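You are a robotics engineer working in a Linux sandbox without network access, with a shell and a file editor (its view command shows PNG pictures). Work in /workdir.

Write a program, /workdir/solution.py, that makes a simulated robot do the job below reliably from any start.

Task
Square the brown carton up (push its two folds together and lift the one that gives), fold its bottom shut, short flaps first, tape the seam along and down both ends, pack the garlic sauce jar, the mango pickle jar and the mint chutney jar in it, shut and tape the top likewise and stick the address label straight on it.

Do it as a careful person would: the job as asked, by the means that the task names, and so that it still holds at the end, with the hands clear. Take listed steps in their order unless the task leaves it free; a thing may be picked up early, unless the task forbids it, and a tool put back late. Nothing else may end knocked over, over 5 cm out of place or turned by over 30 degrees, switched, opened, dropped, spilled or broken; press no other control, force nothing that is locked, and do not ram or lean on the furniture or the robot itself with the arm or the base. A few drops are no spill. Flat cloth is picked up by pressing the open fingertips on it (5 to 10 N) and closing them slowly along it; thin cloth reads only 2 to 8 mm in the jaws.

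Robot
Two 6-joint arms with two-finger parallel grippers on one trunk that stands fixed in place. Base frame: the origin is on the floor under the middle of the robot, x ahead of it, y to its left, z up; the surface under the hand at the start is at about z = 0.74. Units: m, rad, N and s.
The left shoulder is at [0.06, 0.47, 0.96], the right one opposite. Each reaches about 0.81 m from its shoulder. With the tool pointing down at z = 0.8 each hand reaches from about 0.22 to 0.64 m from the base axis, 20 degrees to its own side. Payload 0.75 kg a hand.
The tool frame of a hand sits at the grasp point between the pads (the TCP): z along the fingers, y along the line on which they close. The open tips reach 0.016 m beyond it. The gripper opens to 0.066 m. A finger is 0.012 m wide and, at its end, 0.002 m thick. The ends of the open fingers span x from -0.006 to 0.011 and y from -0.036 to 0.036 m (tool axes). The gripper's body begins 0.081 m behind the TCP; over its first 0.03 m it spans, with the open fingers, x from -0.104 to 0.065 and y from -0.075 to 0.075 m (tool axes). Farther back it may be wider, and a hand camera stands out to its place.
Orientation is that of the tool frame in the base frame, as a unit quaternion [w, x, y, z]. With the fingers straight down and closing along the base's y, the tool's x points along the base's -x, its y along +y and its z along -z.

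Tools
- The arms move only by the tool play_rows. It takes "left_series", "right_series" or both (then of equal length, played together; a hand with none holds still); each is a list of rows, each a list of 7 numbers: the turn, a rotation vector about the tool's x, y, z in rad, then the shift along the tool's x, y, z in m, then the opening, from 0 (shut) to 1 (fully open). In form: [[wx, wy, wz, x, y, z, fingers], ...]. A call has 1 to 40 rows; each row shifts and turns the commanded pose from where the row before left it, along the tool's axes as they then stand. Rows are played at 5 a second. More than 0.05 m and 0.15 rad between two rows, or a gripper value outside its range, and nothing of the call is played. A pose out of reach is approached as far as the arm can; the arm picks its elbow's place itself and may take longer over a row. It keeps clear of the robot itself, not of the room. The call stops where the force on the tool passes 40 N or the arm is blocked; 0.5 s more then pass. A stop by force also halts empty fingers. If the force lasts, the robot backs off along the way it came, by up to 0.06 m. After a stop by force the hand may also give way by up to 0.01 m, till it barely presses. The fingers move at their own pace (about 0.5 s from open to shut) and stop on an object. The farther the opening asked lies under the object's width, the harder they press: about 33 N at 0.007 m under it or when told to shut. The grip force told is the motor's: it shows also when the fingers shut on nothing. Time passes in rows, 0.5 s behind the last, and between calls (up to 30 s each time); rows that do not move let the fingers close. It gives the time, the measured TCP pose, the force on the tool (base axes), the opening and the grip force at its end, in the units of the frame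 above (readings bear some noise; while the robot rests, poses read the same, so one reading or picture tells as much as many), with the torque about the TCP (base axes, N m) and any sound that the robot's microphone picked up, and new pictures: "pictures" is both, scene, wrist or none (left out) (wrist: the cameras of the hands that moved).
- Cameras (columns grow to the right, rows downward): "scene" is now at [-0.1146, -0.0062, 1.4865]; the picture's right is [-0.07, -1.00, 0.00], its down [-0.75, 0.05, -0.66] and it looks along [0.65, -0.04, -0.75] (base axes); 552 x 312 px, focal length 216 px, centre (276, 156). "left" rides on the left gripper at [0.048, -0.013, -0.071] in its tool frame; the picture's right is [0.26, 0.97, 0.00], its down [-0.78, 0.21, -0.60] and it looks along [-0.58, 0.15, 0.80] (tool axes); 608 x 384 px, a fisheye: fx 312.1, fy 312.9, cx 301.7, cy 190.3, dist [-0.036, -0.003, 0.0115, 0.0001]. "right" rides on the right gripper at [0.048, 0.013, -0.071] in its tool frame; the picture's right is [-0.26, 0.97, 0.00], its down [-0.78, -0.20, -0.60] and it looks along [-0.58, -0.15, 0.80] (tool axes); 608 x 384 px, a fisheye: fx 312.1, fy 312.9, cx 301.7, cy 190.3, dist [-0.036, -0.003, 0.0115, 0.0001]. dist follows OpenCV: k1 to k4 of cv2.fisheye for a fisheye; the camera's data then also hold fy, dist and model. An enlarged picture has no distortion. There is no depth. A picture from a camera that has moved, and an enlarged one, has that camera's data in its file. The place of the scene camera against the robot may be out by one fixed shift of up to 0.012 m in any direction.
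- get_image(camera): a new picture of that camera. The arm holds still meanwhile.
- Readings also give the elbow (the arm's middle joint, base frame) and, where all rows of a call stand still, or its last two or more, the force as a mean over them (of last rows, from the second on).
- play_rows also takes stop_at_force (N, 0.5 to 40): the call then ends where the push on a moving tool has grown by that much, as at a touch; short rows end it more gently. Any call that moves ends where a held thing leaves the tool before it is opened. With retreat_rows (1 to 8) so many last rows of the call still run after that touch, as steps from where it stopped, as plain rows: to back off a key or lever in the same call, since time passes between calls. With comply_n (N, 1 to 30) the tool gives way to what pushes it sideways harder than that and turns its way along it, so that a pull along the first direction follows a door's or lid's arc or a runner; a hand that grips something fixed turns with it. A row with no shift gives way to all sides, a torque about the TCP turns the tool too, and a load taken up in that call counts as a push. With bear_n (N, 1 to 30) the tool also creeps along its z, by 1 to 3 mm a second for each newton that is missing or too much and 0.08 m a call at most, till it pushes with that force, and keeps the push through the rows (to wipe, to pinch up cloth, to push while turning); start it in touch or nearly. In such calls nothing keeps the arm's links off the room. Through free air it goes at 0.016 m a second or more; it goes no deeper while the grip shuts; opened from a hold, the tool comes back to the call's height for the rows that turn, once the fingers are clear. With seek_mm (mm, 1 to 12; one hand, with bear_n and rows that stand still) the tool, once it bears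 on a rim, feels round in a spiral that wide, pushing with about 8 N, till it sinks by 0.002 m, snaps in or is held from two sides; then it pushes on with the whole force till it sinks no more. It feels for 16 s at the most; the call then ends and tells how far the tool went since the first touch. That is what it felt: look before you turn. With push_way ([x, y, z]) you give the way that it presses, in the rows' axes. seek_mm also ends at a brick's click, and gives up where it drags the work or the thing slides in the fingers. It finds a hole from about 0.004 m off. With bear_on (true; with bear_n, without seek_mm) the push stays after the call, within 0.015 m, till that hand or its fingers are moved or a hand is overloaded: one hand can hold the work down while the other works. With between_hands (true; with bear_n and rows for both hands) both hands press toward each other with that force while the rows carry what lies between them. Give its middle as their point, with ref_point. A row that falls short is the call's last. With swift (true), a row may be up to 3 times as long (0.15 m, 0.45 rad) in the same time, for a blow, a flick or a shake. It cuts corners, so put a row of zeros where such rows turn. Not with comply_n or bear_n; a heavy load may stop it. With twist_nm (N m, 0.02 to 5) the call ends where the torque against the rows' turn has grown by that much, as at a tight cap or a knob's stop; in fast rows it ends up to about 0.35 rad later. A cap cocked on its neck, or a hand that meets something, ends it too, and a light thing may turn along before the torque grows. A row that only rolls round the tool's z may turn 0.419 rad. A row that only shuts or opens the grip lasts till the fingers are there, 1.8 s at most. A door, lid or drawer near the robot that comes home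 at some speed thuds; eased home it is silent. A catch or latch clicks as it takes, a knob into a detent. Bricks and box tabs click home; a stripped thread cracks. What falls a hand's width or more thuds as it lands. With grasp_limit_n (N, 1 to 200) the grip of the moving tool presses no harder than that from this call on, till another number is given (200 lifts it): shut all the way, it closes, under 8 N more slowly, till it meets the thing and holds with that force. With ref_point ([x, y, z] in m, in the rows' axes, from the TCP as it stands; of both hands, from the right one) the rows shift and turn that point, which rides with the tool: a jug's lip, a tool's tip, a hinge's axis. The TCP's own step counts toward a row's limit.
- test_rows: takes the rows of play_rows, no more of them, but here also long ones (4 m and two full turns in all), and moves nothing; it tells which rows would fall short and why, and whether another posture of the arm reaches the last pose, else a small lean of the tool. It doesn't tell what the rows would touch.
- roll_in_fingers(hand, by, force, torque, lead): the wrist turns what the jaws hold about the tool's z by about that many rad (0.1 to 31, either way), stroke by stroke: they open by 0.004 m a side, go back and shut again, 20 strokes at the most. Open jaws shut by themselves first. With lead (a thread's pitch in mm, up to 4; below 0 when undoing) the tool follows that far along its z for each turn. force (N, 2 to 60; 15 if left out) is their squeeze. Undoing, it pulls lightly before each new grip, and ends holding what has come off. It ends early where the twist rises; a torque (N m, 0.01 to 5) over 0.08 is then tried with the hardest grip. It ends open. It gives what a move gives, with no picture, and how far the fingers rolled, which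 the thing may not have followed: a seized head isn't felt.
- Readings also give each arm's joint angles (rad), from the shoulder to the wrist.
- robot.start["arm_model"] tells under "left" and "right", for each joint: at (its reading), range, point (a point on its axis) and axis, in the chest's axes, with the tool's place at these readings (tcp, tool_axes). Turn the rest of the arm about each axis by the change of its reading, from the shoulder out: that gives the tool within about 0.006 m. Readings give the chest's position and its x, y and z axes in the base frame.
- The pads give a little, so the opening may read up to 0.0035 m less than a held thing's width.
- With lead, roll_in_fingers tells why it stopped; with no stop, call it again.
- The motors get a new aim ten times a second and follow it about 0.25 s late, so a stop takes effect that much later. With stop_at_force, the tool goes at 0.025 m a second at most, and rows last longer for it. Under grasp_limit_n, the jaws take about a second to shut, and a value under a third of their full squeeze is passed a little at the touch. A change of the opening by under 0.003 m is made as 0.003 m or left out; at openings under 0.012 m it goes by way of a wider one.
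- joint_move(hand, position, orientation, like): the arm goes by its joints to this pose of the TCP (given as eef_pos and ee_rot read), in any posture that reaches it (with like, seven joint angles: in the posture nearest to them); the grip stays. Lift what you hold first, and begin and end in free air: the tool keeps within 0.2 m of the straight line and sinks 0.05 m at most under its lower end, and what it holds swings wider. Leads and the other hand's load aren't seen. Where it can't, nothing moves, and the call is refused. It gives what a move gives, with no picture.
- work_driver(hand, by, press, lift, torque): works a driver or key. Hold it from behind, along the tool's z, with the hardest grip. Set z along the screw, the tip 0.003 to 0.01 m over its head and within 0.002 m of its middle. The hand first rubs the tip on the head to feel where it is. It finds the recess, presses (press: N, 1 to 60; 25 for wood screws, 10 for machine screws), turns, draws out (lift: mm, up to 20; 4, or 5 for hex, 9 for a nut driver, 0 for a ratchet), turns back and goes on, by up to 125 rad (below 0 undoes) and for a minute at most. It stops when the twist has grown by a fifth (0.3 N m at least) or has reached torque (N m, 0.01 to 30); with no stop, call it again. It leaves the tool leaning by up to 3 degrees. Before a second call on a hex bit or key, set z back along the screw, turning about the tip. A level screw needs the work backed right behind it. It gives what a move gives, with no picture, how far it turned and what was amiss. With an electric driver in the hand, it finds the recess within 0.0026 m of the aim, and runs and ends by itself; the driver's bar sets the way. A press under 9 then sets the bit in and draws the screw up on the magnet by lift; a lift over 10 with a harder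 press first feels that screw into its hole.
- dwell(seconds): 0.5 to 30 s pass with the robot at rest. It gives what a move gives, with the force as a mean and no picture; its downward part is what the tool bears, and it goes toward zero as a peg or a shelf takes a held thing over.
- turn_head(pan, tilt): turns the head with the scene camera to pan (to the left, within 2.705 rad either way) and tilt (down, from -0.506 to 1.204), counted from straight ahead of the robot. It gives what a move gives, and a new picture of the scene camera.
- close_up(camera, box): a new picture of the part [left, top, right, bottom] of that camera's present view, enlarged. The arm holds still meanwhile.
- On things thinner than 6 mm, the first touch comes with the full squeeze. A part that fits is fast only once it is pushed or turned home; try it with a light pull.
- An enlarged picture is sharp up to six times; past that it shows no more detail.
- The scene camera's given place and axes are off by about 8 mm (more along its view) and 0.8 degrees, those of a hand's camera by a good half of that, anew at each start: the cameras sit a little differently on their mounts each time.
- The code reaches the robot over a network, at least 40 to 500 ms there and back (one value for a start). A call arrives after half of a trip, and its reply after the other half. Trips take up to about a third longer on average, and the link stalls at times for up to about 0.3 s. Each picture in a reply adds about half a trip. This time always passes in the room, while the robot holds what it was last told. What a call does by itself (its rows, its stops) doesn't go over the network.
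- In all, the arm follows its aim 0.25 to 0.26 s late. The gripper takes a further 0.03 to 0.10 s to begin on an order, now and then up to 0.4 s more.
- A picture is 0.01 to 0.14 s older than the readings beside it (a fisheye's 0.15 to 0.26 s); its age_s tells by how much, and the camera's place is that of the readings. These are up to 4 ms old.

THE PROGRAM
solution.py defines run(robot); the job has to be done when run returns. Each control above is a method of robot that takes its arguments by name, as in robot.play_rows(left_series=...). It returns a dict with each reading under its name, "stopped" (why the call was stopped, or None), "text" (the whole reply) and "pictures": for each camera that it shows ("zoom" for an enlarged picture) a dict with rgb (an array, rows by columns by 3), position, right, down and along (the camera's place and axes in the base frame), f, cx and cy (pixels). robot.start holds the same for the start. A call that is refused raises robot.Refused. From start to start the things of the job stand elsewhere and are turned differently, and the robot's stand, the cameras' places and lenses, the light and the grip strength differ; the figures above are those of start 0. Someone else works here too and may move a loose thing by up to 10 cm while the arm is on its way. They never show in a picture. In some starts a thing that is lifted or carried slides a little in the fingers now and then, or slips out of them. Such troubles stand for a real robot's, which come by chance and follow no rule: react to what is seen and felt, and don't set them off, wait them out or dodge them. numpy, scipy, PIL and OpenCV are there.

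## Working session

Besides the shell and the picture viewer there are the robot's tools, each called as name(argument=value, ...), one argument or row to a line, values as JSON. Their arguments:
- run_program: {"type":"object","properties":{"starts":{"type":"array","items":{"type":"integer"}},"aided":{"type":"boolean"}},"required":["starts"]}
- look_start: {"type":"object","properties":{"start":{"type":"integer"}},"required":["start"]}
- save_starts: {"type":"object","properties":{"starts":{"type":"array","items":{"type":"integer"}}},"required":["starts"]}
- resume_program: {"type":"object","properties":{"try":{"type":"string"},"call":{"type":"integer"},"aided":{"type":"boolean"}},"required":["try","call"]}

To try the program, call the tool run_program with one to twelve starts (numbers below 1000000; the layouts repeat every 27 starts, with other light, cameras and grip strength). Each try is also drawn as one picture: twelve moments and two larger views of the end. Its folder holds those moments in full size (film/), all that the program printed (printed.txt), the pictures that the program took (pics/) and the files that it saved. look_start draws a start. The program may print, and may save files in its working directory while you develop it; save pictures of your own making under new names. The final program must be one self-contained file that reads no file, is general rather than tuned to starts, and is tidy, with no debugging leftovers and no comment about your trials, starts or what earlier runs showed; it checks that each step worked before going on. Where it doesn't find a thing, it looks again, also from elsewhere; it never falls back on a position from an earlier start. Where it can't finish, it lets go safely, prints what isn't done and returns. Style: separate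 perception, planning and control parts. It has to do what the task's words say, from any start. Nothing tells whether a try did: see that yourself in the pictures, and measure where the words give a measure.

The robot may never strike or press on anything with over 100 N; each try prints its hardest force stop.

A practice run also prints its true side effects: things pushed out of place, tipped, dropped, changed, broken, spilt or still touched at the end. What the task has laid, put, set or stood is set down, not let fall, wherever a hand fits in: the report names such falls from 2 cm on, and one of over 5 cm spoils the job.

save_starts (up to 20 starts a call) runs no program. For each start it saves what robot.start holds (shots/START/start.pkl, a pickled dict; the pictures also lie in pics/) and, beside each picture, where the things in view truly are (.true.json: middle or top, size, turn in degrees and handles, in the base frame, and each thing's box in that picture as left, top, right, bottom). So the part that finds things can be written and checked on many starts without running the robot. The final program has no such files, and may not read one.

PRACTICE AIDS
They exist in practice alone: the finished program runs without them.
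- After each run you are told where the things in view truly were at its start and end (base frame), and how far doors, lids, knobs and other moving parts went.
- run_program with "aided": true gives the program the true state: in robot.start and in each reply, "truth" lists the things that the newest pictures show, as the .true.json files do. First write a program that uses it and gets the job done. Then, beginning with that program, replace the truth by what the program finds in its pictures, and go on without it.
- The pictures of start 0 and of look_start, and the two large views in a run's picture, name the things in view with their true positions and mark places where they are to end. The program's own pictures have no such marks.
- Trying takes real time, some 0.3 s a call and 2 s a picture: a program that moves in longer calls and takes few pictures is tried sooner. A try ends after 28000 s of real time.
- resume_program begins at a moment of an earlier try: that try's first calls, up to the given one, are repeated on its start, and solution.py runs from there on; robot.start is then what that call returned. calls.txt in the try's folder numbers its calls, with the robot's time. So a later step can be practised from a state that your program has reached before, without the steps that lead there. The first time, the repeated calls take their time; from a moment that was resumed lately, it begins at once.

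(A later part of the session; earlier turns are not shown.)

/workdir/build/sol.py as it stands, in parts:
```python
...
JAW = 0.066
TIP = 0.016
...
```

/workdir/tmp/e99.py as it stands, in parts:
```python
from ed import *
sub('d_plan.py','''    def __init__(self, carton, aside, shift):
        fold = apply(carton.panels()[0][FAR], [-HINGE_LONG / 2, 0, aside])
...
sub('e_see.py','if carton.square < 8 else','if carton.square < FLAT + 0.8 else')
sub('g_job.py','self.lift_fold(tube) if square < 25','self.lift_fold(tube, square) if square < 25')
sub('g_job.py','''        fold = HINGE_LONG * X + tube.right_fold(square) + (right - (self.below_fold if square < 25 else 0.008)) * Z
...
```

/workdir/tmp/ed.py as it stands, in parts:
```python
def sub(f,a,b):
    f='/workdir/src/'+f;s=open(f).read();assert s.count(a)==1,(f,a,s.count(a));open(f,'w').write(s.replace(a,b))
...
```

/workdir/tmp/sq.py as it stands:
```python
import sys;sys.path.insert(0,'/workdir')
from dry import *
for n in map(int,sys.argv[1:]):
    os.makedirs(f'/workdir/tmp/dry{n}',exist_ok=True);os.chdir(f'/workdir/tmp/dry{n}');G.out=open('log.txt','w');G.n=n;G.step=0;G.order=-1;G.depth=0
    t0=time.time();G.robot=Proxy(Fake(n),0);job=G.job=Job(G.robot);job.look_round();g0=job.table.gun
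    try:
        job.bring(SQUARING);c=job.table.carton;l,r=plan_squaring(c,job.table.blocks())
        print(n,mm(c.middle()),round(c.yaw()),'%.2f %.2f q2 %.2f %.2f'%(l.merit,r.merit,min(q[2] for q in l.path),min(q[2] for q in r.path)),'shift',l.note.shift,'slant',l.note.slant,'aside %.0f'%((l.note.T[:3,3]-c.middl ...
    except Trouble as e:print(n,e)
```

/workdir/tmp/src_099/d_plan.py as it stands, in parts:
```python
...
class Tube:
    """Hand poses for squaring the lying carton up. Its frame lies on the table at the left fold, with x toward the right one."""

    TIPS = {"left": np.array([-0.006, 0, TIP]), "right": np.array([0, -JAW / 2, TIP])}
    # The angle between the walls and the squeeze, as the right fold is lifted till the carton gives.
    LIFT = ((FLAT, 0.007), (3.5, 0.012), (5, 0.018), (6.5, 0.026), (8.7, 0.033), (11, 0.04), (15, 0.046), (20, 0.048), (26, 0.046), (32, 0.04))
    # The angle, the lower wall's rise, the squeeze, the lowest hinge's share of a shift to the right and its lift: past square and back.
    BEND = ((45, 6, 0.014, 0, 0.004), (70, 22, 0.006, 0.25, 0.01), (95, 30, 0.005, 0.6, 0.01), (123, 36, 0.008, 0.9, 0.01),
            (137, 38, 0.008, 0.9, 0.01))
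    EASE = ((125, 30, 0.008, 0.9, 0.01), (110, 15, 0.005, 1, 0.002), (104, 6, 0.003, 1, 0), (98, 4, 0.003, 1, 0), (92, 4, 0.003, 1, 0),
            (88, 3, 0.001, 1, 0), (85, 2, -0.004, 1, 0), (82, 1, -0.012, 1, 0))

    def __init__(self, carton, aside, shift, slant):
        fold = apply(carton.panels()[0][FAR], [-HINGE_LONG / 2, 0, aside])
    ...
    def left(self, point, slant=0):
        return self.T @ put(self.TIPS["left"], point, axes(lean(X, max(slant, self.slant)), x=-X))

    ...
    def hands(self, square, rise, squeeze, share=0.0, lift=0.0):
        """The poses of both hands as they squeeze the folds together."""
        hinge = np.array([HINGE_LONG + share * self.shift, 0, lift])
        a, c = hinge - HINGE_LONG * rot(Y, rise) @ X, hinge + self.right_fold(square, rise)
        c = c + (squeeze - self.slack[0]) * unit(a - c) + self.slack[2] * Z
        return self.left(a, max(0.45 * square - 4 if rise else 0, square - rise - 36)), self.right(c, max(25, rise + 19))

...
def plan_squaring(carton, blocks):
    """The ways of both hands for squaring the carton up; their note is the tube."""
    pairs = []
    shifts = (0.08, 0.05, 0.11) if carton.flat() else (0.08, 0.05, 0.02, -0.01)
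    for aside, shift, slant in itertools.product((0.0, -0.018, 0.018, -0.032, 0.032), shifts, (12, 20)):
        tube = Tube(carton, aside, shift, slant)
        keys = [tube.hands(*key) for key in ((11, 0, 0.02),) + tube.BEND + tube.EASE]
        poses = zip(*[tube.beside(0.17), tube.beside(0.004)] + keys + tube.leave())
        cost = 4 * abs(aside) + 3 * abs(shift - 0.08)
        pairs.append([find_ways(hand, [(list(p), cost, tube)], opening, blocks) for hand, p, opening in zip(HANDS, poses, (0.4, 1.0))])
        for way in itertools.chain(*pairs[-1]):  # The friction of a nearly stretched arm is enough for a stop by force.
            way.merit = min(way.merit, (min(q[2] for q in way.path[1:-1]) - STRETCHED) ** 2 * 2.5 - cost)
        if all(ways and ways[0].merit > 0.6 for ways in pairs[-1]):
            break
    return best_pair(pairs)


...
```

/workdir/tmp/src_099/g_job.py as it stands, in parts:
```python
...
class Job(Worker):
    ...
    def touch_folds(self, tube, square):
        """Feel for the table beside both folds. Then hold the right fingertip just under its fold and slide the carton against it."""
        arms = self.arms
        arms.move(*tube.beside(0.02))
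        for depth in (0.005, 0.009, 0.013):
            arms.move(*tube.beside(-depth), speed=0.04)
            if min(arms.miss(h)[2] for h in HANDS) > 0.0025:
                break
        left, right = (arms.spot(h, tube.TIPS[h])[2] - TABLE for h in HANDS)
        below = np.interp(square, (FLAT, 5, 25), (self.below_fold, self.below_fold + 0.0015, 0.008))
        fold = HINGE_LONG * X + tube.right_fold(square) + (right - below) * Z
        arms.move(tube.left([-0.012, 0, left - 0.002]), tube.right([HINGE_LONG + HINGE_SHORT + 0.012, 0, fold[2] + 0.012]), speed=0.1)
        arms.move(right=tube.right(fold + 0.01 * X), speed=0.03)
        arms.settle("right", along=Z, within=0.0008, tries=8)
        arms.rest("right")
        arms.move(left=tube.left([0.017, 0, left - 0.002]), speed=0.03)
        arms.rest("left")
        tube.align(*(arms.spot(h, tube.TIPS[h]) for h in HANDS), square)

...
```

```bash
cd /workdir/tmp; cat > e99b.py <<'E'
from ed import *
sub('d_plan.py','''        keys = [tube.hands(*key) for key in ((11, 0, 0.02),) + tube.BEND + tube.EASE]
''','''        keys = [(tube.left([tube.SLIDE, 0, 0]), tube.hands(11, 0, 0.02)[1])] + [tube.hands(*key) for key in tube.BEND + tube.EASE]
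''')
sub('d_plan.py','''"right": np.array([0, -JAW / 2, TIP])}
''','''"right": np.array([0, -JAW / 2, TIP])}
    SLIDE = 0.017  # How far the left fingertips slide the carton against the right one.
''')
sub('g_job.py','tube.left([0.017, 0, left - 0.002])','tube.left([tube.SLIDE, 0, left - 0.002])')
E
python3 e99b.py; cd ..; python3 build.py; (python3 tmp/sq.py 0 1 2 3 4 5 6 7 8 9 10 11 12 13 14 17 > tmp/sqa.txt &  python3 tmp/sq.py 18 19 20 21 22 23 24 25 26 > tmp/sqb.txt; wait); cat tmp/sqa.txt tmp/sqb.txt
```

```text
2852 lines
0 (468 -134 746) -68 0.44 0.95 q2 1.23 0.92 shift 0.08 slant 12 aside -0 [1.24 1.4  1.23 1.41 1.42 1.39 1.38 1.49 1.54]  1s
1 (500 -140 746) -77 0.37 0.64 q2 1.03 0.85 shift 0.08 slant 20 aside 18 [1.07 1.23 1.05 1.15 1.08 1.04 1.03 1.15 1.21]  5s
2 (470 -185 746) -77 0.31 0.65 q2 1.11 1.40 shift 0.08 slant 20 aside -32 [1.17 1.31 1.14 1.24 1.16 1.12 1.11 1.24 1.3 ]  5s
3 (455 -110 746) -77 0.31 0.32 q2 1.21 1.05 shift 0.08 slant 12 aside 32 [1.21 1.37 1.21 1.38 1.38 1.35 1.34 1.44 1.48]  2s
4 (440 -155 746) -77 0.22 0.31 q2 1.03 1.17 shift 0.11 slant 12 aside 32 [1.06 1.23 1.05 1.25 1.21 1.1  1.03 1.16 1.22]  7s
5 (458 -162 746) -88 0.32 0.93 q2 1.09 1.63 shift 0.08 slant 20 aside -18 [1.11 1.26 1.11 1.2  1.13 1.09 1.09 1.2  1.24] gun 16s
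6 (416 -173 746) -76 0.44 0.41 q2 1.16 1.50 shift 0.08 slant 12 aside -0 [1.18 1.34 1.16 1.35 1.36 1.32 1.31 1.43 1.48]  1s
7 (470 -80 746) -70 0.35 0.64 q2 1.44 0.84 shift 0.11 slant 12 aside -0 [1.45 1.6  1.46 1.61 1.58 1.5  1.44 1.54 1.59]  7s
8 (485 -65 746) -77 0.37 0.34 q2 1.30 0.83 shift 0.08 slant 12 aside 18 [1.3  1.45 1.31 1.46 1.46 1.43 1.43 1.52 1.55]  4s
9 (455 -110 746) -77 0.35 0.91 q2 1.31 1.25 shift 0.11 slant 12 aside -0 [1.31 1.47 1.32 1.48 1.45 1.36 1.31 1.41 1.46]  2s
10 (440 -125 746) -77 0.37 0.35 q2 1.25 1.25 shift 0.08 slant 12 aside 18 [1.25 1.41 1.26 1.42 1.43 1.4  1.39 1.49 1.53]  3s
11 (455 -110 746) -77 0.44 0.73 q2 1.31 1.26 shift 0.08 slant 12 aside -0 [1.31 1.47 1.32 1.48 1.48 1.45 1.44 1.54 1.58]  2s
12 (470 -140 746) -77 0.31 0.87 q2 0.97 0.98 shift 0.08 slant 12 aside 32 [0.98 1.16 0.97 1.17 1.18 1.14 1.13 1.25 1.3 ]  3s
13 (455 -110 746) -77 0.44 1.00 q2 1.31 1.26 shift 0.08 slant 12 aside -0 [1.31 1.47 1.32 1.48 1.48 1.45 1.44 1.54 1.58]  2s
14 (481 -175 746) -76 0.32 0.40 q2 0.95 1.00 shift 0.08 slant 20 aside 18 [1.01 1.17 0.98 1.09 1.01 0.96 0.95 1.09 1.15]  1s
17 (455 -140 746) -77 0.30 0.60 q2 1.16 1.27 shift 0.11 slant 12 aside -0 [1.18 1.34 1.17 1.35 1.32 1.22 1.16 1.28 1.33]  3s
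18 (440 -215 746) -77 0.23 0.46 q2 0.96 1.40 shift 0.08 slant 20 aside -0 [1.03 1.19 0.99 1.11 1.02 0.97 0.96 1.11 1.17] gun 28s
19 (470 -80 746) -77 0.42 0.65 q2 1.37 1.12 shift 0.08 slant 12 aside -0 [1.37 1.52 1.39 1.53 1.53 1.5  1.5  1.59 1.63]  4s
20 (440 -125 746) -77 0.37 0.60 q2 1.36 1.45 shift 0.08 slant 12 aside -18 [1.36 1.51 1.36 1.52 1.52 1.49 1.49 1.58 1.63]  3s
21 (455 -140 746) -77 0.35 0.91 q2 1.16 1.27 shift 0.11 slant 12 aside -0 [1.18 1.34 1.17 1.35 1.32 1.22 1.16 1.28 1.33]  4s
22 (470 -155 746) -77 0.30 0.59 q2 0.94 1.10 shift 0.08 slant 12 aside 18 [0.95 1.14 0.94 1.15 1.16 1.12 1.11 1.23 1.28]  13s
23 (485 -110 746) -84 0.31 0.35 q2 1.04 1.08 shift 0.08 slant 20 aside 32 [1.05 1.21 1.06 1.14 1.08 1.04 1.04 1.14 1.19]  6s
24 (459 -147 746) -69 0.37 0.69 q2 1.15 0.90 shift 0.08 slant 12 aside 18 [1.17 1.33 1.15 1.35 1.35 1.32 1.31 1.42 1.47]  1s
25 (455 -110 746) -77 0.37 0.60 q2 1.37 1.36 shift 0.08 slant 12 aside -18 [1.37 1.52 1.37 1.53 1.53 1.5  1.49 1.59 1.63]  3s
26 (425 -200 746) -70 0.35 0.91 q2 0.98 1.25 shift 0.11 slant 12 aside -0 [1.04 1.21 1.   1.23 1.19 1.07 0.98 1.14 1.2 ] gun 18s
```

run_program(
  starts=[3025,3026,3053,3029,3038,3042,3047,3046,3036,3030,3037,3028],
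  aided=true,
)

```text
start 3025: the program ran to its end; ended at 224 s after 125 calls; force stops 0; side effects: none; picture: runs/099_start3025/film.png
truly, at the start (base frame, m): brown carton middle [0.475, -0.11, 0.742], turned -97.0 degrees; garlic sauce jar middle [0.437, 0.245, 0.782], turned -115.0 degrees; brown carton inside top [0.431, -0.105, 0.813], turned -97.0 degrees; mango pickle jar middle [0.403, 0.172, 0.782], turned -115.0 degrees; mint chutney jar middle [0.369, 0.1, 0.782], turned -115.0 degrees; address label middle [0.591, 0.178, 0.815], turned -105.0 degrees; preserves board middle [0.403, 0.172, 0.744], turned -115.0 degrees; label feeder middle [0.623, 0.169, 0.777], turned -105.0 degrees; brown carton left bottom flap middle [0.397, -0.065, 0.748], turned to 0.0 degrees (shut 90.0, open 0.0); brown carton front bottom flap middle [0.389, -0.1, 0.742], turned to 0.0 degrees (shut 90.0, open 0.0); brown carton left wall middle [0.479, -0.075, 0.748], turned to 2.0 degrees (shut 90.0, open 0.0); brown carton back bottom flap middle [0.372, -0.238, 0.751], turned to 0.0 degrees (shut 90.0, open 0.0); red napkin middle [0.628, 0.426, 0.755], its own corners [[0.659, 0.46, 0.741], [0.709, 0.41, 0.741], [0.672, 0.348, 0.741], [0.536, 0.502, 0.741]], 32% lying open; brown carton left top flap middle [0.561, -0.085, 0.748], turned to 0.0 degrees (shut 90.0, open 0.0); brown carton back wall middle [0.458, -0.249, 0.751], turned to 178.0 degrees (shut 90.0, open 0.0); brown carton front top flap middle [0.561, -0.121, 0.742], turned to 0.0 degrees (shut 90.0, open 0.0)
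truly, at the end (base frame, m): brown carton middle [0.495, -0.166, 0.742], turned -80.0 degrees; garlic sauce jar middle [0.437, 0.245, 0.782], turned -115.0 degrees; brown carton inside top [0.451, -0.174, 0.813], turned -80.0 degrees; mango pickle jar middle [0.403, 0.172, 0.782], turned -115.0 degrees; mint chutney jar middle [0.369, 0.1, 0.782], turned -115.0 degrees; address label middle [0.591, 0.178, 0.815], turned -105.0 degrees; brown carton back bottom flap middle [0.411, -0.189, 0.885], turned to 0.0 degrees (shut 90.0, open 0.0); brown carton right bottom flap middle [0.434, -0.29, 0.813], turned to 0.0 degrees (shut 90.0, open 0.0); red tape gun middle [0.459, -0.518, 0.769], turned 26.0 degrees; brown carton back wall middle [0.496, -0.173, 0.885], turned to 93.0 degrees (shut 90.0, open 0.0); brown carton right wall middle [0.515, -0.275, 0.814], turned to 87.0 degrees (shut 90.0, open 0.0); brown carton front bottom flap middle [0.41, -0.182, 0.742], turned to 0.0 degrees (shut 90.0, open 0.0); preserves board middle [0.403, 0.172, 0.744], turned -115.0 degrees
truly, parts that move: brown carton left bottom flap turns from 90 (shut) to 0 (open) degrees: 0 at the start, 0 to 0.4 on the way, 0.4 at the end; brown carton front bottom flap turns from 90 (shut) to 0 (open) degrees: 0 at the start, 0 to 0 on the way, 0 at the end; brown carton left wall turns from 90 (shut) to 0 (open) degrees: 2 at the start, 2 to 135 on the way, 87 at the end; brown carton back bottom flap turns from 90 (shut) to 0 (open) degrees: 0 at the start, 0 to 0 on the way, 0 at the end; brown carton left top flap turns from 90 (shut) to 0 (open) degrees: 0 at the start, 0 to 0 on the way, 0 at the end; brown carton back wall turns from 90 (shut) to 0 (open) degrees: 178 at the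 start, 45 to 178 on the way, 93 at the end; brown carton front top flap turns from 90 (shut) to 0 (open) degrees: 0 at the start, 0 to 0.1 on the way, 0.1 at the end; brown carton right bottom flap turns from 90 (shut) to 0 (open) degrees: -0 at the start, -0 to -0 on the way, 0 at the end
17:46:27 steps 0:148 1:224 cpu 16 17:53:22

start 3026: the program ran to its end; ended at 292 s after 197 calls; force stops 1, the hardest at 40 N; side effects: none; picture: runs/099_start3026/film.png
truly, at the start (base frame, m): brown carton middle [0.498, -0.118, 0.742], turned -84.0 degrees; garlic sauce jar middle [0.422, 0.124, 0.782], turned 80.0 degrees; brown carton inside top [0.453, -0.123, 0.813], turned -84.0 degrees; mango pickle jar middle [0.435, 0.202, 0.782], turned 80.0 degrees; mint chutney jar middle [0.449, 0.281, 0.782], turned 80.0 degrees; address label middle [0.618, 0.12, 0.815], turned -68.0 degrees; brown carton left bottom flap middle [0.412, -0.092, 0.748], turned to 0.0 degrees (shut 90.0, open 0.0); brown carton front bottom flap middle [0.412, -0.127, 0.742], turned to 0.0 degrees (shut 90.0, open 0.0); brown carton back bottom flap middle [0.426, -0.266, 0.751], turned to 0.0 degrees (shut 90.0, open 0.0); brown carton left wall middle [0.494, -0.083, 0.748], turned to 2.0 degrees (shut 90.0, open 0.0); preserves board middle [0.435, 0.202, 0.744], turned 80.0 degrees; brown carton back wall middle [0.512, -0.257, 0.751], turned to 178.0 degrees (shut 90.0, open 0.0); brown carton left top flap middle [0.576, -0.075, 0.748], turned to 0.0 degrees (shut 90.0, open 0.0); brown carton front top flap middle [0.584, -0.11, 0.742], turned to 0.0 degrees (shut 90.0, open 0.0); brown carton back top flap middle [0.598, -0.249, 0.751], turned to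 0.0 degrees (shut 90.0, open 0.0); label feeder middle [0.649, 0.132, 0.777], turned -68.0 degrees
truly, at the end (base frame, m): brown carton middle [0.474, -0.201, 0.742], turned -74.0 degrees; garlic sauce jar middle [0.422, 0.124, 0.782], turned 80.0 degrees; brown carton inside top [0.431, -0.214, 0.813], turned -74.0 degrees; mango pickle jar middle [0.435, 0.202, 0.782], turned 80.0 degrees; mint chutney jar middle [0.449, 0.281, 0.782], turned 80.0 degrees; address label middle [0.618, 0.12, 0.815], turned -68.0 degrees; striped tea towel middle [0.066, 0.63, 0.987], its own corners [[0.207, 0.637, 0.862], [-0.068, 0.643, 0.861], [-0.068, 0.621, 0.87], [0.206, 0.625, 0.869]], 6% lying open; brown carton back bottom flap middle [0.429, -0.354, 0.787], turned to 0.0 degrees (shut 90.0, open 0.0); brown carton right bottom flap middle [0.444, -0.39, 0.762], turned to -0.1 degrees (shut 90.0, open 0.0); brown carton back wall middle [0.512, -0.329, 0.787], turned to 162.8 degrees (shut 90.0, open 0.0); brown carton left bottom flap middle [0.384, -0.187, 0.766], turned to 0.4 degrees (shut 90.0, open 0.0); brown carton front bottom flap middle [0.391, -0.226, 0.742], turned to 0.2 degrees (shut 90.0, open 0.0); red tape gun middle [0.524, -0.509, 0.769], turned 11.0 degrees; preserves board middle [0.435, 0.202, 0.744], turned 80.0 degrees
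truly, parts that move: brown carton left bottom flap turns from 90 (shut) to 0 (open) degrees: 0 at the start, 0 to 0.4 on the way, 0.4 at the end; brown carton front bottom flap turns from 90 (shut) to 0 (open) degrees: 0 at the start, 0 to 0.5 on the way, 0.2 at the end; brown carton back bottom flap turns from 90 (shut) to 0 (open) degrees: 0 at the start, 0 to 0 on the way, 0 at the end; brown carton left wall turns from 90 (shut) to 0 (open) degrees: 2 at the start, 2 to 59.4 on the way, 17.2 at the end; brown carton back wall turns from 90 (shut) to 0 (open) degrees: 178 at the start, 120.6 to 178 on the way, 162.8 at the end; brown carton left top flap turns from 90 (shut) to 0 (open) degrees: 0 at the start, 0 to 0 on the way, 0 at the end; brown carton front top flap turns from 90 (shut) to 0 (open) degrees: 0 at the start, 0 to 1.1 on the way, 1.1 at the end; brown carton back top flap turns from 90 (shut) to 0 (open) degrees: 0 at the start, 0 to 0 on the way, 0 at the end
17:45:35 [109] Trouble in squaring the carton up: FORCED abort
[166] Trouble in squaring the carton up: stopped in row 5 (left hand): the force on the tool passed its limit at 40 
[176] Trouble in squaring the carton up: the hands find no way round the carton
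[181] Trouble in squaring the carton up: the hands find no way round the carton
[186] Trouble in squaring the carton up: the hands find no way round the carton
[192] Trouble in squaring the carton up: the hands find no way round the carton
[197] Trouble in squaring the carton up: the hands find no way round the carton
steps 0:144 cpu 37 17:54:54

start 3053: the program ran to its end; ended at 231 s after 124 calls; force stops 0; side effects: none; picture: runs/099_start3053/film.png
truly, at the start (base frame, m): brown carton middle [0.498, -0.118, 0.742], turned -84.0 degrees; garlic sauce jar middle [0.422, 0.124, 0.782], turned 80.0 degrees; brown carton inside top [0.453, -0.123, 0.813], turned -84.0 degrees; mango pickle jar middle [0.435, 0.202, 0.782], turned 80.0 degrees; mint chutney jar middle [0.449, 0.281, 0.782], turned 80.0 degrees; address label middle [0.618, 0.12, 0.815], turned -68.0 degrees; brown carton left bottom flap middle [0.412, -0.092, 0.748], turned to 0.0 degrees (shut 90.0, open 0.0); brown carton front bottom flap middle [0.412, -0.127, 0.742], turned to 0.0 degrees (shut 90.0, open 0.0); brown carton back bottom flap middle [0.426, -0.266, 0.751], turned to 0.0 degrees (shut 90.0, open 0.0); brown carton left wall middle [0.494, -0.083, 0.748], turned to 2.0 degrees (shut 90.0, open 0.0); preserves board middle [0.435, 0.202, 0.744], turned 80.0 degrees; brown carton back wall middle [0.512, -0.257, 0.751], turned to 178.0 degrees (shut 90.0, open 0.0); brown carton left top flap middle [0.576, -0.075, 0.748], turned to 0.0 degrees (shut 90.0, open 0.0); brown carton front top flap middle [0.584, -0.11, 0.742], turned to 0.0 degrees (shut 90.0, open 0.0); brown carton back top flap middle [0.598, -0.249, 0.751], turned to 0.0 degrees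 (shut 90.0, open 0.0); label feeder middle [0.649, 0.132, 0.777], turned -68.0 degrees
truly, at the end (base frame, m): brown carton middle [0.484, -0.222, 0.742], turned -78.0 degrees; garlic sauce jar middle [0.422, 0.124, 0.782], turned 80.0 degrees; mango pickle jar middle [0.435, 0.202, 0.782], turned 80.0 degrees; mint chutney jar middle [0.449, 0.281, 0.782], turned 80.0 degrees; address label middle [0.618, 0.12, 0.815], turned -68.0 degrees; striped tea towel middle [0.066, 0.63, 0.987], its own corners [[0.207, 0.637, 0.862], [-0.068, 0.643, 0.861], [-0.068, 0.621, 0.87], [0.206, 0.625, 0.869]], 6% lying open; brown carton back bottom flap middle [0.401, -0.247, 0.885], turned to 0.0 degrees (shut 90.0, open 0.0); brown carton right bottom flap middle [0.427, -0.347, 0.813], turned to -0.0 degrees (shut 90.0, open 0.0); brown carton back wall middle [0.486, -0.228, 0.885], turned to 92.6 degrees (shut 90.0, open 0.0); brown carton right wall middle [0.507, -0.33, 0.814], turned to 87.4 degrees (shut 90.0, open 0.0); brown carton left bottom flap middle [0.382, -0.139, 0.814], turned to 0.4 degrees (shut 90.0, open 0.0); brown carton front bottom flap middle [0.4, -0.241, 0.742], turned to 0.0 degrees (shut 90.0, open 0.0); brown carton back top flap middle [0.57, -0.21, 0.885], turned to 0.0 degrees (shut 90.0, open 0.0); red tape gun middle [0.524, -0.509, 0.769], turned 11.0 degrees; brown carton right top flap middle [0.588, -0.312, 0.813], turned to -0.0 degrees (shut 90.0, open 0.0); preserves board middle [0.435, 0.202, 0.744], turned 80.0 degrees
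truly, parts that move: brown carton left bottom flap turns from 90 (shut) to 0 (open) degrees: 0 at the start, 0 to 0.4 on the way, 0.4 at the end; brown carton front bottom flap turns from 90 (shut) to 0 (open) degrees: 0 at the start, 0 to 0 on the way, 0 at the end; brown carton back bottom flap turns from 90 (shut) to 0 (open) degrees: 0 at the start, 0 to 0 on the way, 0 at the end; brown carton left wall turns from 90 (shut) to 0 (open) degrees: 2 at the start, 2 to 135 on the way, 87.4 at the end; brown carton back wall turns from 90 (shut) to 0 (open) degrees: 178 at the start, 45 to 178 on the way, 92.6 at the end; brown carton left top flap turns from 90 (shut) to 0 (open) degrees: 0 at the start, 0 to 0 on the way, 0 at the end; brown carton front top flap turns from 90 (shut) to 0 (open) degrees: 0 at the start, 0 to 0 on the way, 0 at the end; brown carton back top flap turns from 90 (shut) to 0 (open) degrees: 0 at the start, 0 to 0 on the way, 0 at the end
17:46:28 steps 0:142 1:230 cpu 22 17:53:31

start 3029: the program ran to its end; ended at 292 s after 136 calls; force stops 0; side effects: none; picture: runs/099_start3029/film.png
truly, at the start (base frame, m): brown carton middle [0.456, -0.091, 0.742], turned -88.0 degrees; garlic sauce jar middle [0.414, 0.3, 0.782], turned -101.0 degrees; brown carton inside top [0.411, -0.093, 0.813], turned -88.0 degrees; mango pickle jar middle [0.398, 0.222, 0.782], turned -101.0 degrees; mint chutney jar middle [0.382, 0.144, 0.782], turned -101.0 degrees; address label middle [0.523, 0.158, 0.815], turned -84.0 degrees; brown carton left bottom flap middle [0.372, -0.059, 0.748], turned to 0.0 degrees (shut 90.0, open 0.0); brown carton front bottom flap middle [0.37, -0.094, 0.742], turned to 0.0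 degrees (shut 90.0, open 0.0); brown carton left wall middle [0.455, -0.056, 0.748], turned to 2.0 degrees (shut 90.0, open 0.0); preserves board middle [0.398, 0.222, 0.744], turned -101.0 degrees; brown carton left top flap middle [0.537, -0.054, 0.748], turned to 0.0 degrees (shut 90.0, open 0.0); brown carton back bottom flap middle [0.374, -0.234, 0.751], turned to 0.0 degrees (shut 90.0, open 0.0); brown carton front top flap middle [0.542, -0.089, 0.742], turned to 0.0 degrees (shut 90.0, open 0.0); brown carton back wall middle [0.46, -0.231, 0.751], turned to 178.0 degrees (shut 90.0, open 0.0); label feeder middle [0.556, 0.162, 0.777], turned -84.0 degrees; brown carton back top flap middle [0.546, -0.229, 0.751], turned to 0.0 degrees (shut 90.0, open 0.0)
truly, at the end (base frame, m): brown carton middle [0.45, -0.189, 0.742], turned -90.0 degrees; garlic sauce jar middle [0.414, 0.3, 0.782], turned -101.0 degrees; brown carton inside top [0.406, -0.189, 0.813], turned -90.0 degrees; mango pickle jar middle [0.398, 0.222, 0.782], turned -101.0 degrees; mint chutney jar middle [0.382, 0.144, 0.782], turned -101.0 degrees; address label middle [0.523, 0.158, 0.815], turned -84.0 degrees; brown carton back bottom flap middle [0.364, -0.207, 0.884], turned to 0.0 degrees (shut 90.0, open 0.0); brown carton right bottom flap middle [0.369, -0.305, 0.813], turned to -0.0 degrees (shut 90.0, open 0.0); brown carton back wall middle [0.451, -0.206, 0.884], turned to 97.3 degrees (shut 90.0, open 0.0); brown carton right wall middle [0.451, -0.304, 0.813], turned to 82.7 degrees (shut 90.0, open 0.0); red tape gun middle [0.415, -0.536, 0.769], turned 9.0 degrees; brown carton right top flap middle [0.534, -0.304, 0.813], turned to -0.0 degrees (shut 90.0, open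 0.0); brown carton back top flap middle [0.537, -0.206, 0.884], turned to 0.0 degrees (shut 90.0, open 0.0); preserves board middle [0.398, 0.222, 0.744], turned -101.0 degrees; brown carton front bottom flap middle [0.364, -0.189, 0.742], turned to 0.0 degrees (shut 90.0, open 0.0); brown carton left bottom flap middle [0.367, -0.091, 0.813], turned to 0.0 degrees (shut 90.0, open 0.0)
truly, parts that move: brown carton left bottom flap turns from 90 (shut) to 0 (open) degrees: 0 at the start, 0 to 0 on the way, 0 at the end; brown carton front bottom flap turns from 90 (shut) to 0 (open) degrees: 0 at the start, 0 to 0 on the way, 0 at the end; brown carton left wall turns from 90 (shut) to 0 (open) degrees: 2 at the start, 2 to 135 on the way, 82.7 at the end; brown carton left top flap turns from 90 (shut) to 0 (open) degrees: 0 at the start, 0 to 0 on the way, 0 at the end; brown carton back bottom flap turns from 90 (shut) to 0 (open) degrees: 0 at the start, 0 to 0 on the way, 0 at the end; brown carton front top flap turns from 90 (shut) to 0 (open) degrees: 0 at the start, 0 to 0 on the way, 0 at the end; brown carton back wall turns from 90 (shut) to 0 (open) degrees: 178 at the start, 45 to 178 on the way, 97.3 at the end; brown carton back top flap turns from 90 (shut) to 0 (open) degrees: 0 at the start, 0 to 0 on the way, 0 at the end
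17:45:34 steps 0:162 1:291 cpu 31 17:54:30

start 3038: the program ran to its end; ended at 203 s after 115 calls; force stops 0; side effects: none; picture: runs/099_start3038/film.png
truly, at the start (base frame, m): brown carton middle [0.464, -0.107, 0.742], turned -76.0 degrees; garlic sauce jar middle [0.375, 0.195, 0.782], turned 65.0 degrees; brown carton inside top [0.421, -0.118, 0.813], turned -76.0 degrees; mango pickle jar middle [0.409, 0.267, 0.782], turned 65.0 degrees; mint chutney jar middle [0.443, 0.34, 0.782], turned 65.0 degrees; address label middle [0.572, 0.134, 0.815], turned -94.0 degrees; brown carton left bottom flap middle [0.376, -0.093, 0.748], turned to 0.0 degrees (shut 90.0, open 0.0); brown carton front bottom flap middle [0.38, -0.128, 0.742], turned to 0.0 degrees (shut 90.0, open 0.0); brown carton left wall middle [0.456, -0.073, 0.748], turned to 2.0 degrees (shut 90.0, open 0.0); brown carton left top flap middle [0.536, -0.053, 0.748], turned to 0.0 degrees (shut 90.0, open 0.0); preserves board middle [0.409, 0.267, 0.744], turned 65.0 degrees; brown carton back bottom flap middle [0.414, -0.264, 0.751], turned to 0.0 degrees (shut 90.0, open 0.0); brown carton front top flap middle [0.548, -0.086, 0.742], turned to 0.0 degrees (shut 90.0, open 0.0); brown carton back wall middle [0.498, -0.243, 0.751], turned to 178.0 degrees (shut 90.0, open 0.0); brown carton back top flap middle [0.582, -0.222, 0.751], turned to 0.0 degrees (shut 90.0, open 0.0); label feeder middle [0.605, 0.132, 0.777], turned -94.0 degrees
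truly, at the end (base frame, m): brown carton middle [0.489, -0.205, 0.742], turned -77.0 degrees; garlic sauce jar middle [0.375, 0.195, 0.782], turned 65.0 degrees; brown carton inside top [0.446, -0.215, 0.813], turned -77.0 degrees; mango pickle jar middle [0.409, 0.267, 0.782], turned 65.0 degrees; mint chutney jar middle [0.443, 0.34, 0.782], turned 65.0 degrees; address label middle [0.572, 0.134, 0.815], turned -94.0 degrees; brown carton back bottom flap middle [0.406, -0.231, 0.885], turned to 0.0 degrees (shut 90.0, open 0.0); striped tea towel middle [0.016, 0.63, 0.987], its own corners [[0.157, 0.637, 0.862], [-0.118, 0.643, 0.861], [-0.118, 0.621, 0.87], [0.156, 0.625, 0.869]], 6% lying open; brown carton right bottom flap middle [0.433, -0.331, 0.813], turned to -0.0 degrees (shut 90.0, open 0.0); brown carton back wall middle [0.49, -0.211, 0.885], turned to 92.8 degrees (shut 90.0, open 0.0); brown carton right wall middle [0.513, -0.312, 0.814], turned to 87.2 degrees (shut 90.0, open 0.0); preserves board middle [0.409, 0.267, 0.744], turned 65.0 degrees; red tape gun middle [0.482, -0.482, 0.769], turned -5.0 degrees; brown carton front bottom flap middle [0.405, -0.224, 0.742], turned to 0.1 degrees (shut 90.0, open 0.0); brown carton left bottom flap middle [0.386, -0.122, 0.814], turned to 0.0 degrees (shut 90.0, open 0.0); brown carton back top flap middle [0.575, -0.192, 0.885], turned to 0.0 degrees (shut 90.0, open 0.0)
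truly, parts that move: brown carton left bottom flap turns from 90 (shut) to 0 (open) degrees: 0 at the start, 0 to 0 on the way, 0 at the end; brown carton front bottom flap turns from 90 (shut) to 0 (open) degrees: 0 at the start, 0 to 0.1 on the way, 0.1 at the end; brown carton left wall turns from 90 (shut) to 0 (open) degrees: 2 at the start, 2 to 135 on the way, 87.2 at the end; brown carton left top flap turns from 90 (shut) to 0 (open) degrees: 0 at the start, 0 to 0 on the way, 0 at the end; brown carton back bottom flap turns from 90 (shut) to 0 (open) degrees: 0 at the start, 0 to 0 on the way, 0 at the end; brown carton front top flap turns from 90 (shut) to 0 (open) degrees: 0 at the start, 0 to 0 on the way, 0 at the end; brown carton back wall turns from 90 (shut) to 0 (open) degrees: 178 at the start, 45 to 178 on the way, 92.8 at the end; brown carton back top flap turns from 90 (shut) to 0 (open) degrees: 0 at the start, 0 to 0 on the way, 0 at the end
17:45:35 steps 0:145 1:202 cpu 12 17:52:21

start 3042: the program ran to its end; ended at 286 s after 142 calls; force stops 0; side effects: none; picture: runs/099_start3042/film.png
truly, at the start (base frame, m): garlic sauce jar middle [0.478, 0.107, 0.782], turned -176.0 degrees; brown carton inside top [0.416, -0.116, 0.813], turned -109.0 degrees; mango pickle jar middle [0.398, 0.101, 0.782], turned -176.0 degrees; mint chutney jar middle [0.318, 0.095, 0.782], turned -176.0 degrees; address label middle [0.593, 0.193, 0.815], turned -96.0 degrees; brown carton left bottom flap middle [0.392, -0.071, 0.748], turned to 0.0 degrees (shut 90.0, open 0.0); brown carton front bottom flap middle [0.377, -0.103, 0.742], turned to 0.0 degrees (shut 90.0, open 0.0); brown carton back bottom flap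 middle [0.332, -0.235, 0.751], turned to 0.0 degrees (shut 90.0, open 0.0); preserves board middle [0.398, 0.101, 0.744], turned -176.0 degrees; brown carton left wall middle [0.47, -0.097, 0.748], turned to 2.0 degrees (shut 90.0, open 0.0); brown carton back wall middle [0.414, -0.263, 0.751], turned to 178.0 degrees (shut 90.0, open 0.0); brown carton left top flap middle [0.548, -0.124, 0.748], turned to 0.0 degrees (shut 90.0, open 0.0); brown carton front top flap middle [0.54, -0.158, 0.742], turned to 0.0 degrees (shut 90.0, open 0.0); brown carton back top flap middle [0.496, -0.291, 0.751], turned to 0.0 degrees (shut 90.0, open 0.0); label feeder middle [0.626, 0.189, 0.777], turned -96.0 degrees
truly, at the end (base frame, m): brown carton middle [0.475, -0.243, 0.742], turned -73.0 degrees; garlic sauce jar middle [0.478, 0.107, 0.782], turned -176.0 degrees; brown carton inside top [0.432, -0.256, 0.813], turned -73.0 degrees; mango pickle jar middle [0.398, 0.101, 0.782], turned -176.0 degrees; mint chutney jar middle [0.318, 0.095, 0.782], turned -176.0 degrees; address label middle [0.593, 0.193, 0.815], turned -96.0 degrees; brown carton back bottom flap middle [0.394, -0.274, 0.885], turned to 0.0 degrees (shut 90.0, open 0.0); brown carton right bottom flap middle [0.427, -0.372, 0.813], turned to 0.0 degrees (shut 90.0, open 0.0); striped tea towel middle [0.016, 0.63, 0.987], its own corners [[0.157, 0.637, 0.862], [-0.118, 0.643, 0.861], [-0.118, 0.621, 0.87], [0.156, 0.625, 0.869]], 6% lying open; brown carton back wall middle [0.477, -0.25, 0.885], turned to 92.9 degrees (shut 90.0, open 0.0); brown carton right wall middle [0.506, -0.349, 0.814], turned to 87.1 degrees (shut 90.0, open 0.0); red tape gun middle [0.419, -0.532, 0.769], turned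 11.0 degrees; brown carton left bottom flap middle [0.367, -0.168, 0.814], turned to 0.4 degrees (shut 90.0, open 0.0); brown carton front bottom flap middle [0.392, -0.268, 0.742], turned to 0.0 degrees (shut 90.0, open 0.0); brown carton back top flap middle [0.56, -0.225, 0.885], turned to 0.0 degrees (shut 90.0, open 0.0); brown carton left wall middle [0.446, -0.144, 0.814], turned to 87.1 degrees (shut 90.0, open 0.0)
truly, parts that move: brown carton left bottom flap turns from 90 (shut) to 0 (open) degrees: 0 at the start, 0 to 0.4 on the way, 0.4 at the end; brown carton front bottom flap turns from 90 (shut) to 0 (open) degrees: 0 at the start, 0 to 0 on the way, 0 at the end; brown carton back bottom flap turns from 90 (shut) to 0 (open) degrees: 0 at the start, 0 to 0 on the way, 0 at the end; brown carton left wall turns from 90 (shut) to 0 (open) degrees: 2 at the start, 2 to 135 on the way, 87.1 at the end; brown carton back wall turns from 90 (shut) to 0 (open) degrees: 178 at the start, 45 to 178 on the way, 92.9 at the end; brown carton left top flap turns from 90 (shut) to 0 (open) degrees: 0 at the start, 0 to 0 on the way, 0 at the end; brown carton front top flap turns from 90 (shut) to 0 (open) degrees: 0 at the start, 0 to 0.1 on the way, 0.1 at the end; brown carton back top flap turns from 90 (shut) to 0 (open) degrees: 0 at the start, 0 to 0 on the way, 0 at the end
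17:46:28 steps 0:139 1:286 cpu 45 17:55:25

start 3047: the program ran to its end; ended at 309 s after 180 calls; force stops 0; side effects: none; picture: runs/099_start3047/film.png
truly, at the start (base frame, m): brown carton middle [0.402, -0.087, 0.742], turned -63.0 degrees; garlic sauce jar middle [0.391, 0.135, 0.782], turned 107.0 degrees; brown carton inside top [0.362, -0.107, 0.813], turned -63.0 degrees; mango pickle jar middle [0.367, 0.212, 0.782], turned 107.0 degrees; mint chutney jar middle [0.344, 0.288, 0.782], turned 107.0 degrees; address label middle [0.519, 0.273, 0.815], turned -103.0 degrees; brown carton left wall middle [0.386, -0.056, 0.748], turned to 2.0 degrees (shut 90.0, open 0.0); brown carton left bottom flap middle [0.312, -0.093, 0.748], turned to 0.0 degrees (shut 90.0, open 0.0); brown carton front bottom flap middle [0.324, -0.126, 0.742], turned to 0.0 degrees (shut 90.0, open 0.0); preserves board middle [0.367, 0.212, 0.744], turned 107.0 degrees; brown carton left top flap middle [0.46, -0.019, 0.748], turned to 0.0 degrees (shut 90.0, open 0.0); brown carton front top flap middle [0.479, -0.049, 0.742], turned to 0.0 degrees (shut 90.0, open 0.0); brown carton back wall middle [0.464, -0.212, 0.751], turned to 178.0 degrees (shut 90.0, open 0.0); brown carton back bottom flap middle [0.387, -0.251, 0.751], turned to 0.0 degrees (shut 90.0, open 0.0); label feeder middle [0.551, 0.265, 0.777], turned -103.0 degrees; brown carton back top flap middle [0.541, -0.174, 0.751], turned to 0.0 degrees (shut 90.0, open 0.0)
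truly, at the end (base frame, m): brown carton middle [0.488, -0.124, 0.742], turned -77.0 degrees; garlic sauce jar middle [0.391, 0.135, 0.782], turned 107.0 degrees; brown carton inside top [0.445, -0.134, 0.813], turned -77.0 degrees; mango pickle jar middle [0.367, 0.212, 0.782], turned 107.0 degrees; mint chutney jar middle [0.344, 0.288, 0.782], turned 107.0 degrees; address label middle [0.519, 0.273, 0.815], turned -103.0 degrees; brown carton back bottom flap middle [0.428, -0.249, 0.834], turned to -0.4 degrees (shut 90.0, open 0.0); brown carton right bottom flap middle [0.443, -0.298, 0.787], turned to 1.3 degrees (shut 90.0, open 0.0); red tape gun middle [0.425, -0.387, 0.769], turned -15.0 degrees; brown carton back wall middle [0.512, -0.23, 0.833], turned to 141.2 degrees (shut 90.0, open 0.0); preserves board middle [0.367, 0.212, 0.744], turned 107.0 degrees
truly, parts that move: brown carton left wall turns from 90 (shut) to 0 (open) degrees: 2 at the start, 2 to 135 on the way, 38.8 at the end; brown carton left bottom flap turns from 90 (shut) to 0 (open) degrees: 0 at the start, 0 to 0.4 on the way, 0.4 at the end; brown carton front bottom flap turns from 90 (shut) to 0 (open) degrees: 0 at the start, 0 to 0 on the way, 0 at the end; brown carton left top flap turns from 90 (shut) to 0 (open) degrees: 0 at the start, 0 to 0 on the way, 0 at the end; brown carton front top flap turns from 90 (shut) to 0 (open) degrees: 0 at the start, 0 to 0 on the way, 0 at the end; brown carton back wall turns from 90 (shut) to 0 (open) degrees: 178 at the start, 45 to 178 on the way, 141.2 at the end; brown carton back bottom flap turns from 90 (shut) to 0 (open) degrees: 0 at the start, -0.4 to 0.1 on the way, -0.4 at the end; brown carton back top flap turns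 from 90 (shut) to 0 (open) degrees: 0 at the start, 0 to 0.1 on the way, 0.1 at the end
17:46:28 [111] Trouble in squaring the carton up: FORCED abort
[149] Trouble in squaring the carton up: the hands find no way round the carton
[156] Trouble in squaring the carton up: the hands find no way round the carton
[162] Trouble in squaring the carton up: the hands find no way round the carton
[167] Trouble in squaring the carton up: the hands find no way round the carton
[174] Trouble in squaring the carton up: the hands find no way round the carton
[180] Trouble in squaring the carton up: the hands find no way round the carton
steps 0:158 cpu 26 17:55:36

start 3046: the program ran to its end; ended at 263 s after 124 calls; force stops 0; side effects: none; picture: runs/099_start3046/film.png
truly, at the start (base frame, m): brown carton middle [0.449, -0.103, 0.742], turned -82.0 degrees; garlic sauce jar middle [0.356, 0.08, 0.782], turned 76.0 degrees; brown carton inside top [0.405, -0.109, 0.813], turned -82.0 degrees; mango pickle jar middle [0.375, 0.157, 0.782], turned 76.0 degrees; mint chutney jar middle [0.394, 0.235, 0.782], turned 76.0 degrees; address label middle [0.533, 0.276, 0.815], turned -114.0 degrees; preserves board middle [0.375, 0.157, 0.744], turned 76.0 degrees; brown carton left bottom flap middle [0.363, -0.079, 0.748], turned to 0.0 degrees (shut 90.0, open 0.0); label feeder middle [0.563, 0.263, 0.777], turned -114.0 degrees; brown carton front bottom flap middle [0.364, -0.114, 0.742], turned to 0.0 degrees (shut 90.0, open 0.0); brown carton left wall middle [0.445, -0.068, 0.748], turned to 2.0 degrees (shut 90.0, open 0.0); brown carton back bottom flap middle [0.382, -0.253, 0.751], turned to 0.0 degrees (shut 90.0, open 0.0); brown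 carton left top flap middle [0.526, -0.057, 0.748], turned to 0.0 degrees (shut 90.0, open 0.0); brown carton back wall middle [0.468, -0.241, 0.751], turned to 178.0 degrees (shut 90.0, open 0.0); brown carton front top flap middle [0.535, -0.091, 0.742], turned to 0.0 degrees (shut 90.0, open 0.0); brown carton back top flap middle [0.553, -0.23, 0.751], turned to 0.0 degrees (shut 90.0, open 0.0)
truly, at the end (base frame, m): brown carton middle [0.476, -0.182, 0.742], turned -78.0 degrees; garlic sauce jar middle [0.356, 0.08, 0.782], turned 76.0 degrees; brown carton inside top [0.432, -0.191, 0.813], turned -78.0 degrees; mango pickle jar middle [0.375, 0.157, 0.782], turned 76.0 degrees; mint chutney jar middle [0.394, 0.235, 0.782], turned 76.0 degrees; address label middle [0.533, 0.276, 0.815], turned -114.0 degrees; brown carton back bottom flap middle [0.392, -0.204, 0.885], turned to 0.0 degrees (shut 90.0, open 0.0); brown carton right bottom flap middle [0.417, -0.306, 0.813], turned to -0.0 degrees (shut 90.0, open 0.0); red tape gun middle [0.43, -0.454, 0.769], turned 3.0 degrees; brown carton back wall middle [0.477, -0.187, 0.885], turned to 92.1 degrees (shut 90.0, open 0.0); brown carton right wall middle [0.498, -0.289, 0.814], turned to 87.9 degrees (shut 90.0, open 0.0); striped tea towel middle [-0.034, 0.68, 0.987], its own corners [[0.107, 0.687, 0.862], [-0.168, 0.693, 0.861], [-0.168, 0.671, 0.87], [0.106, 0.675, 0.869]], 6% lying open; brown carton front bottom flap middle [0.391, -0.199, 0.742], turned to 0.1 degrees (shut 90.0, open 0.0); brown carton left bottom flap middle [0.374, -0.097, 0.814], turned to 0.4 degrees (shut 90.0, open 0.0); brown carton back top flap middle [0.562, -0.17, 0.885], turned to 0.0 degrees (shut 90.0,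 open 0.0); preserves board middle [0.375, 0.157, 0.744], turned 76.0 degrees
truly, parts that move: brown carton left bottom flap turns from 90 (shut) to 0 (open) degrees: 0 at the start, 0 to 0.4 on the way, 0.4 at the end; brown carton front bottom flap turns from 90 (shut) to 0 (open) degrees: 0 at the start, 0 to 0.1 on the way, 0.1 at the end; brown carton left wall turns from 90 (shut) to 0 (open) degrees: 2 at the start, 2 to 135 on the way, 87.9 at the end; brown carton back bottom flap turns from 90 (shut) to 0 (open) degrees: 0 at the start, 0 to 0 on the way, 0 at the end; brown carton left top flap turns from 90 (shut) to 0 (open) degrees: 0 at the start, 0 to 0 on the way, 0 at the end; brown carton back wall turns from 90 (shut) to 0 (open) degrees: 178 at the start, 45 to 178 on the way, 92.1 at the end; brown carton front top flap turns from 90 (shut) to 0 (open) degrees: 0 at the start, 0 to 0.4 on the way, 0.4 at the end; brown carton back top flap turns from 90 (shut) to 0 (open) degrees: 0 at the start, 0 to 0 on the way, 0 at the end
17:47:21 steps 0:163 1:261 cpu 27 17:54:46

start 3036: the program ran to its end; ended at 326 s after 187 calls; force stops 0; side effects: none; picture: runs/099_start3036/film.png
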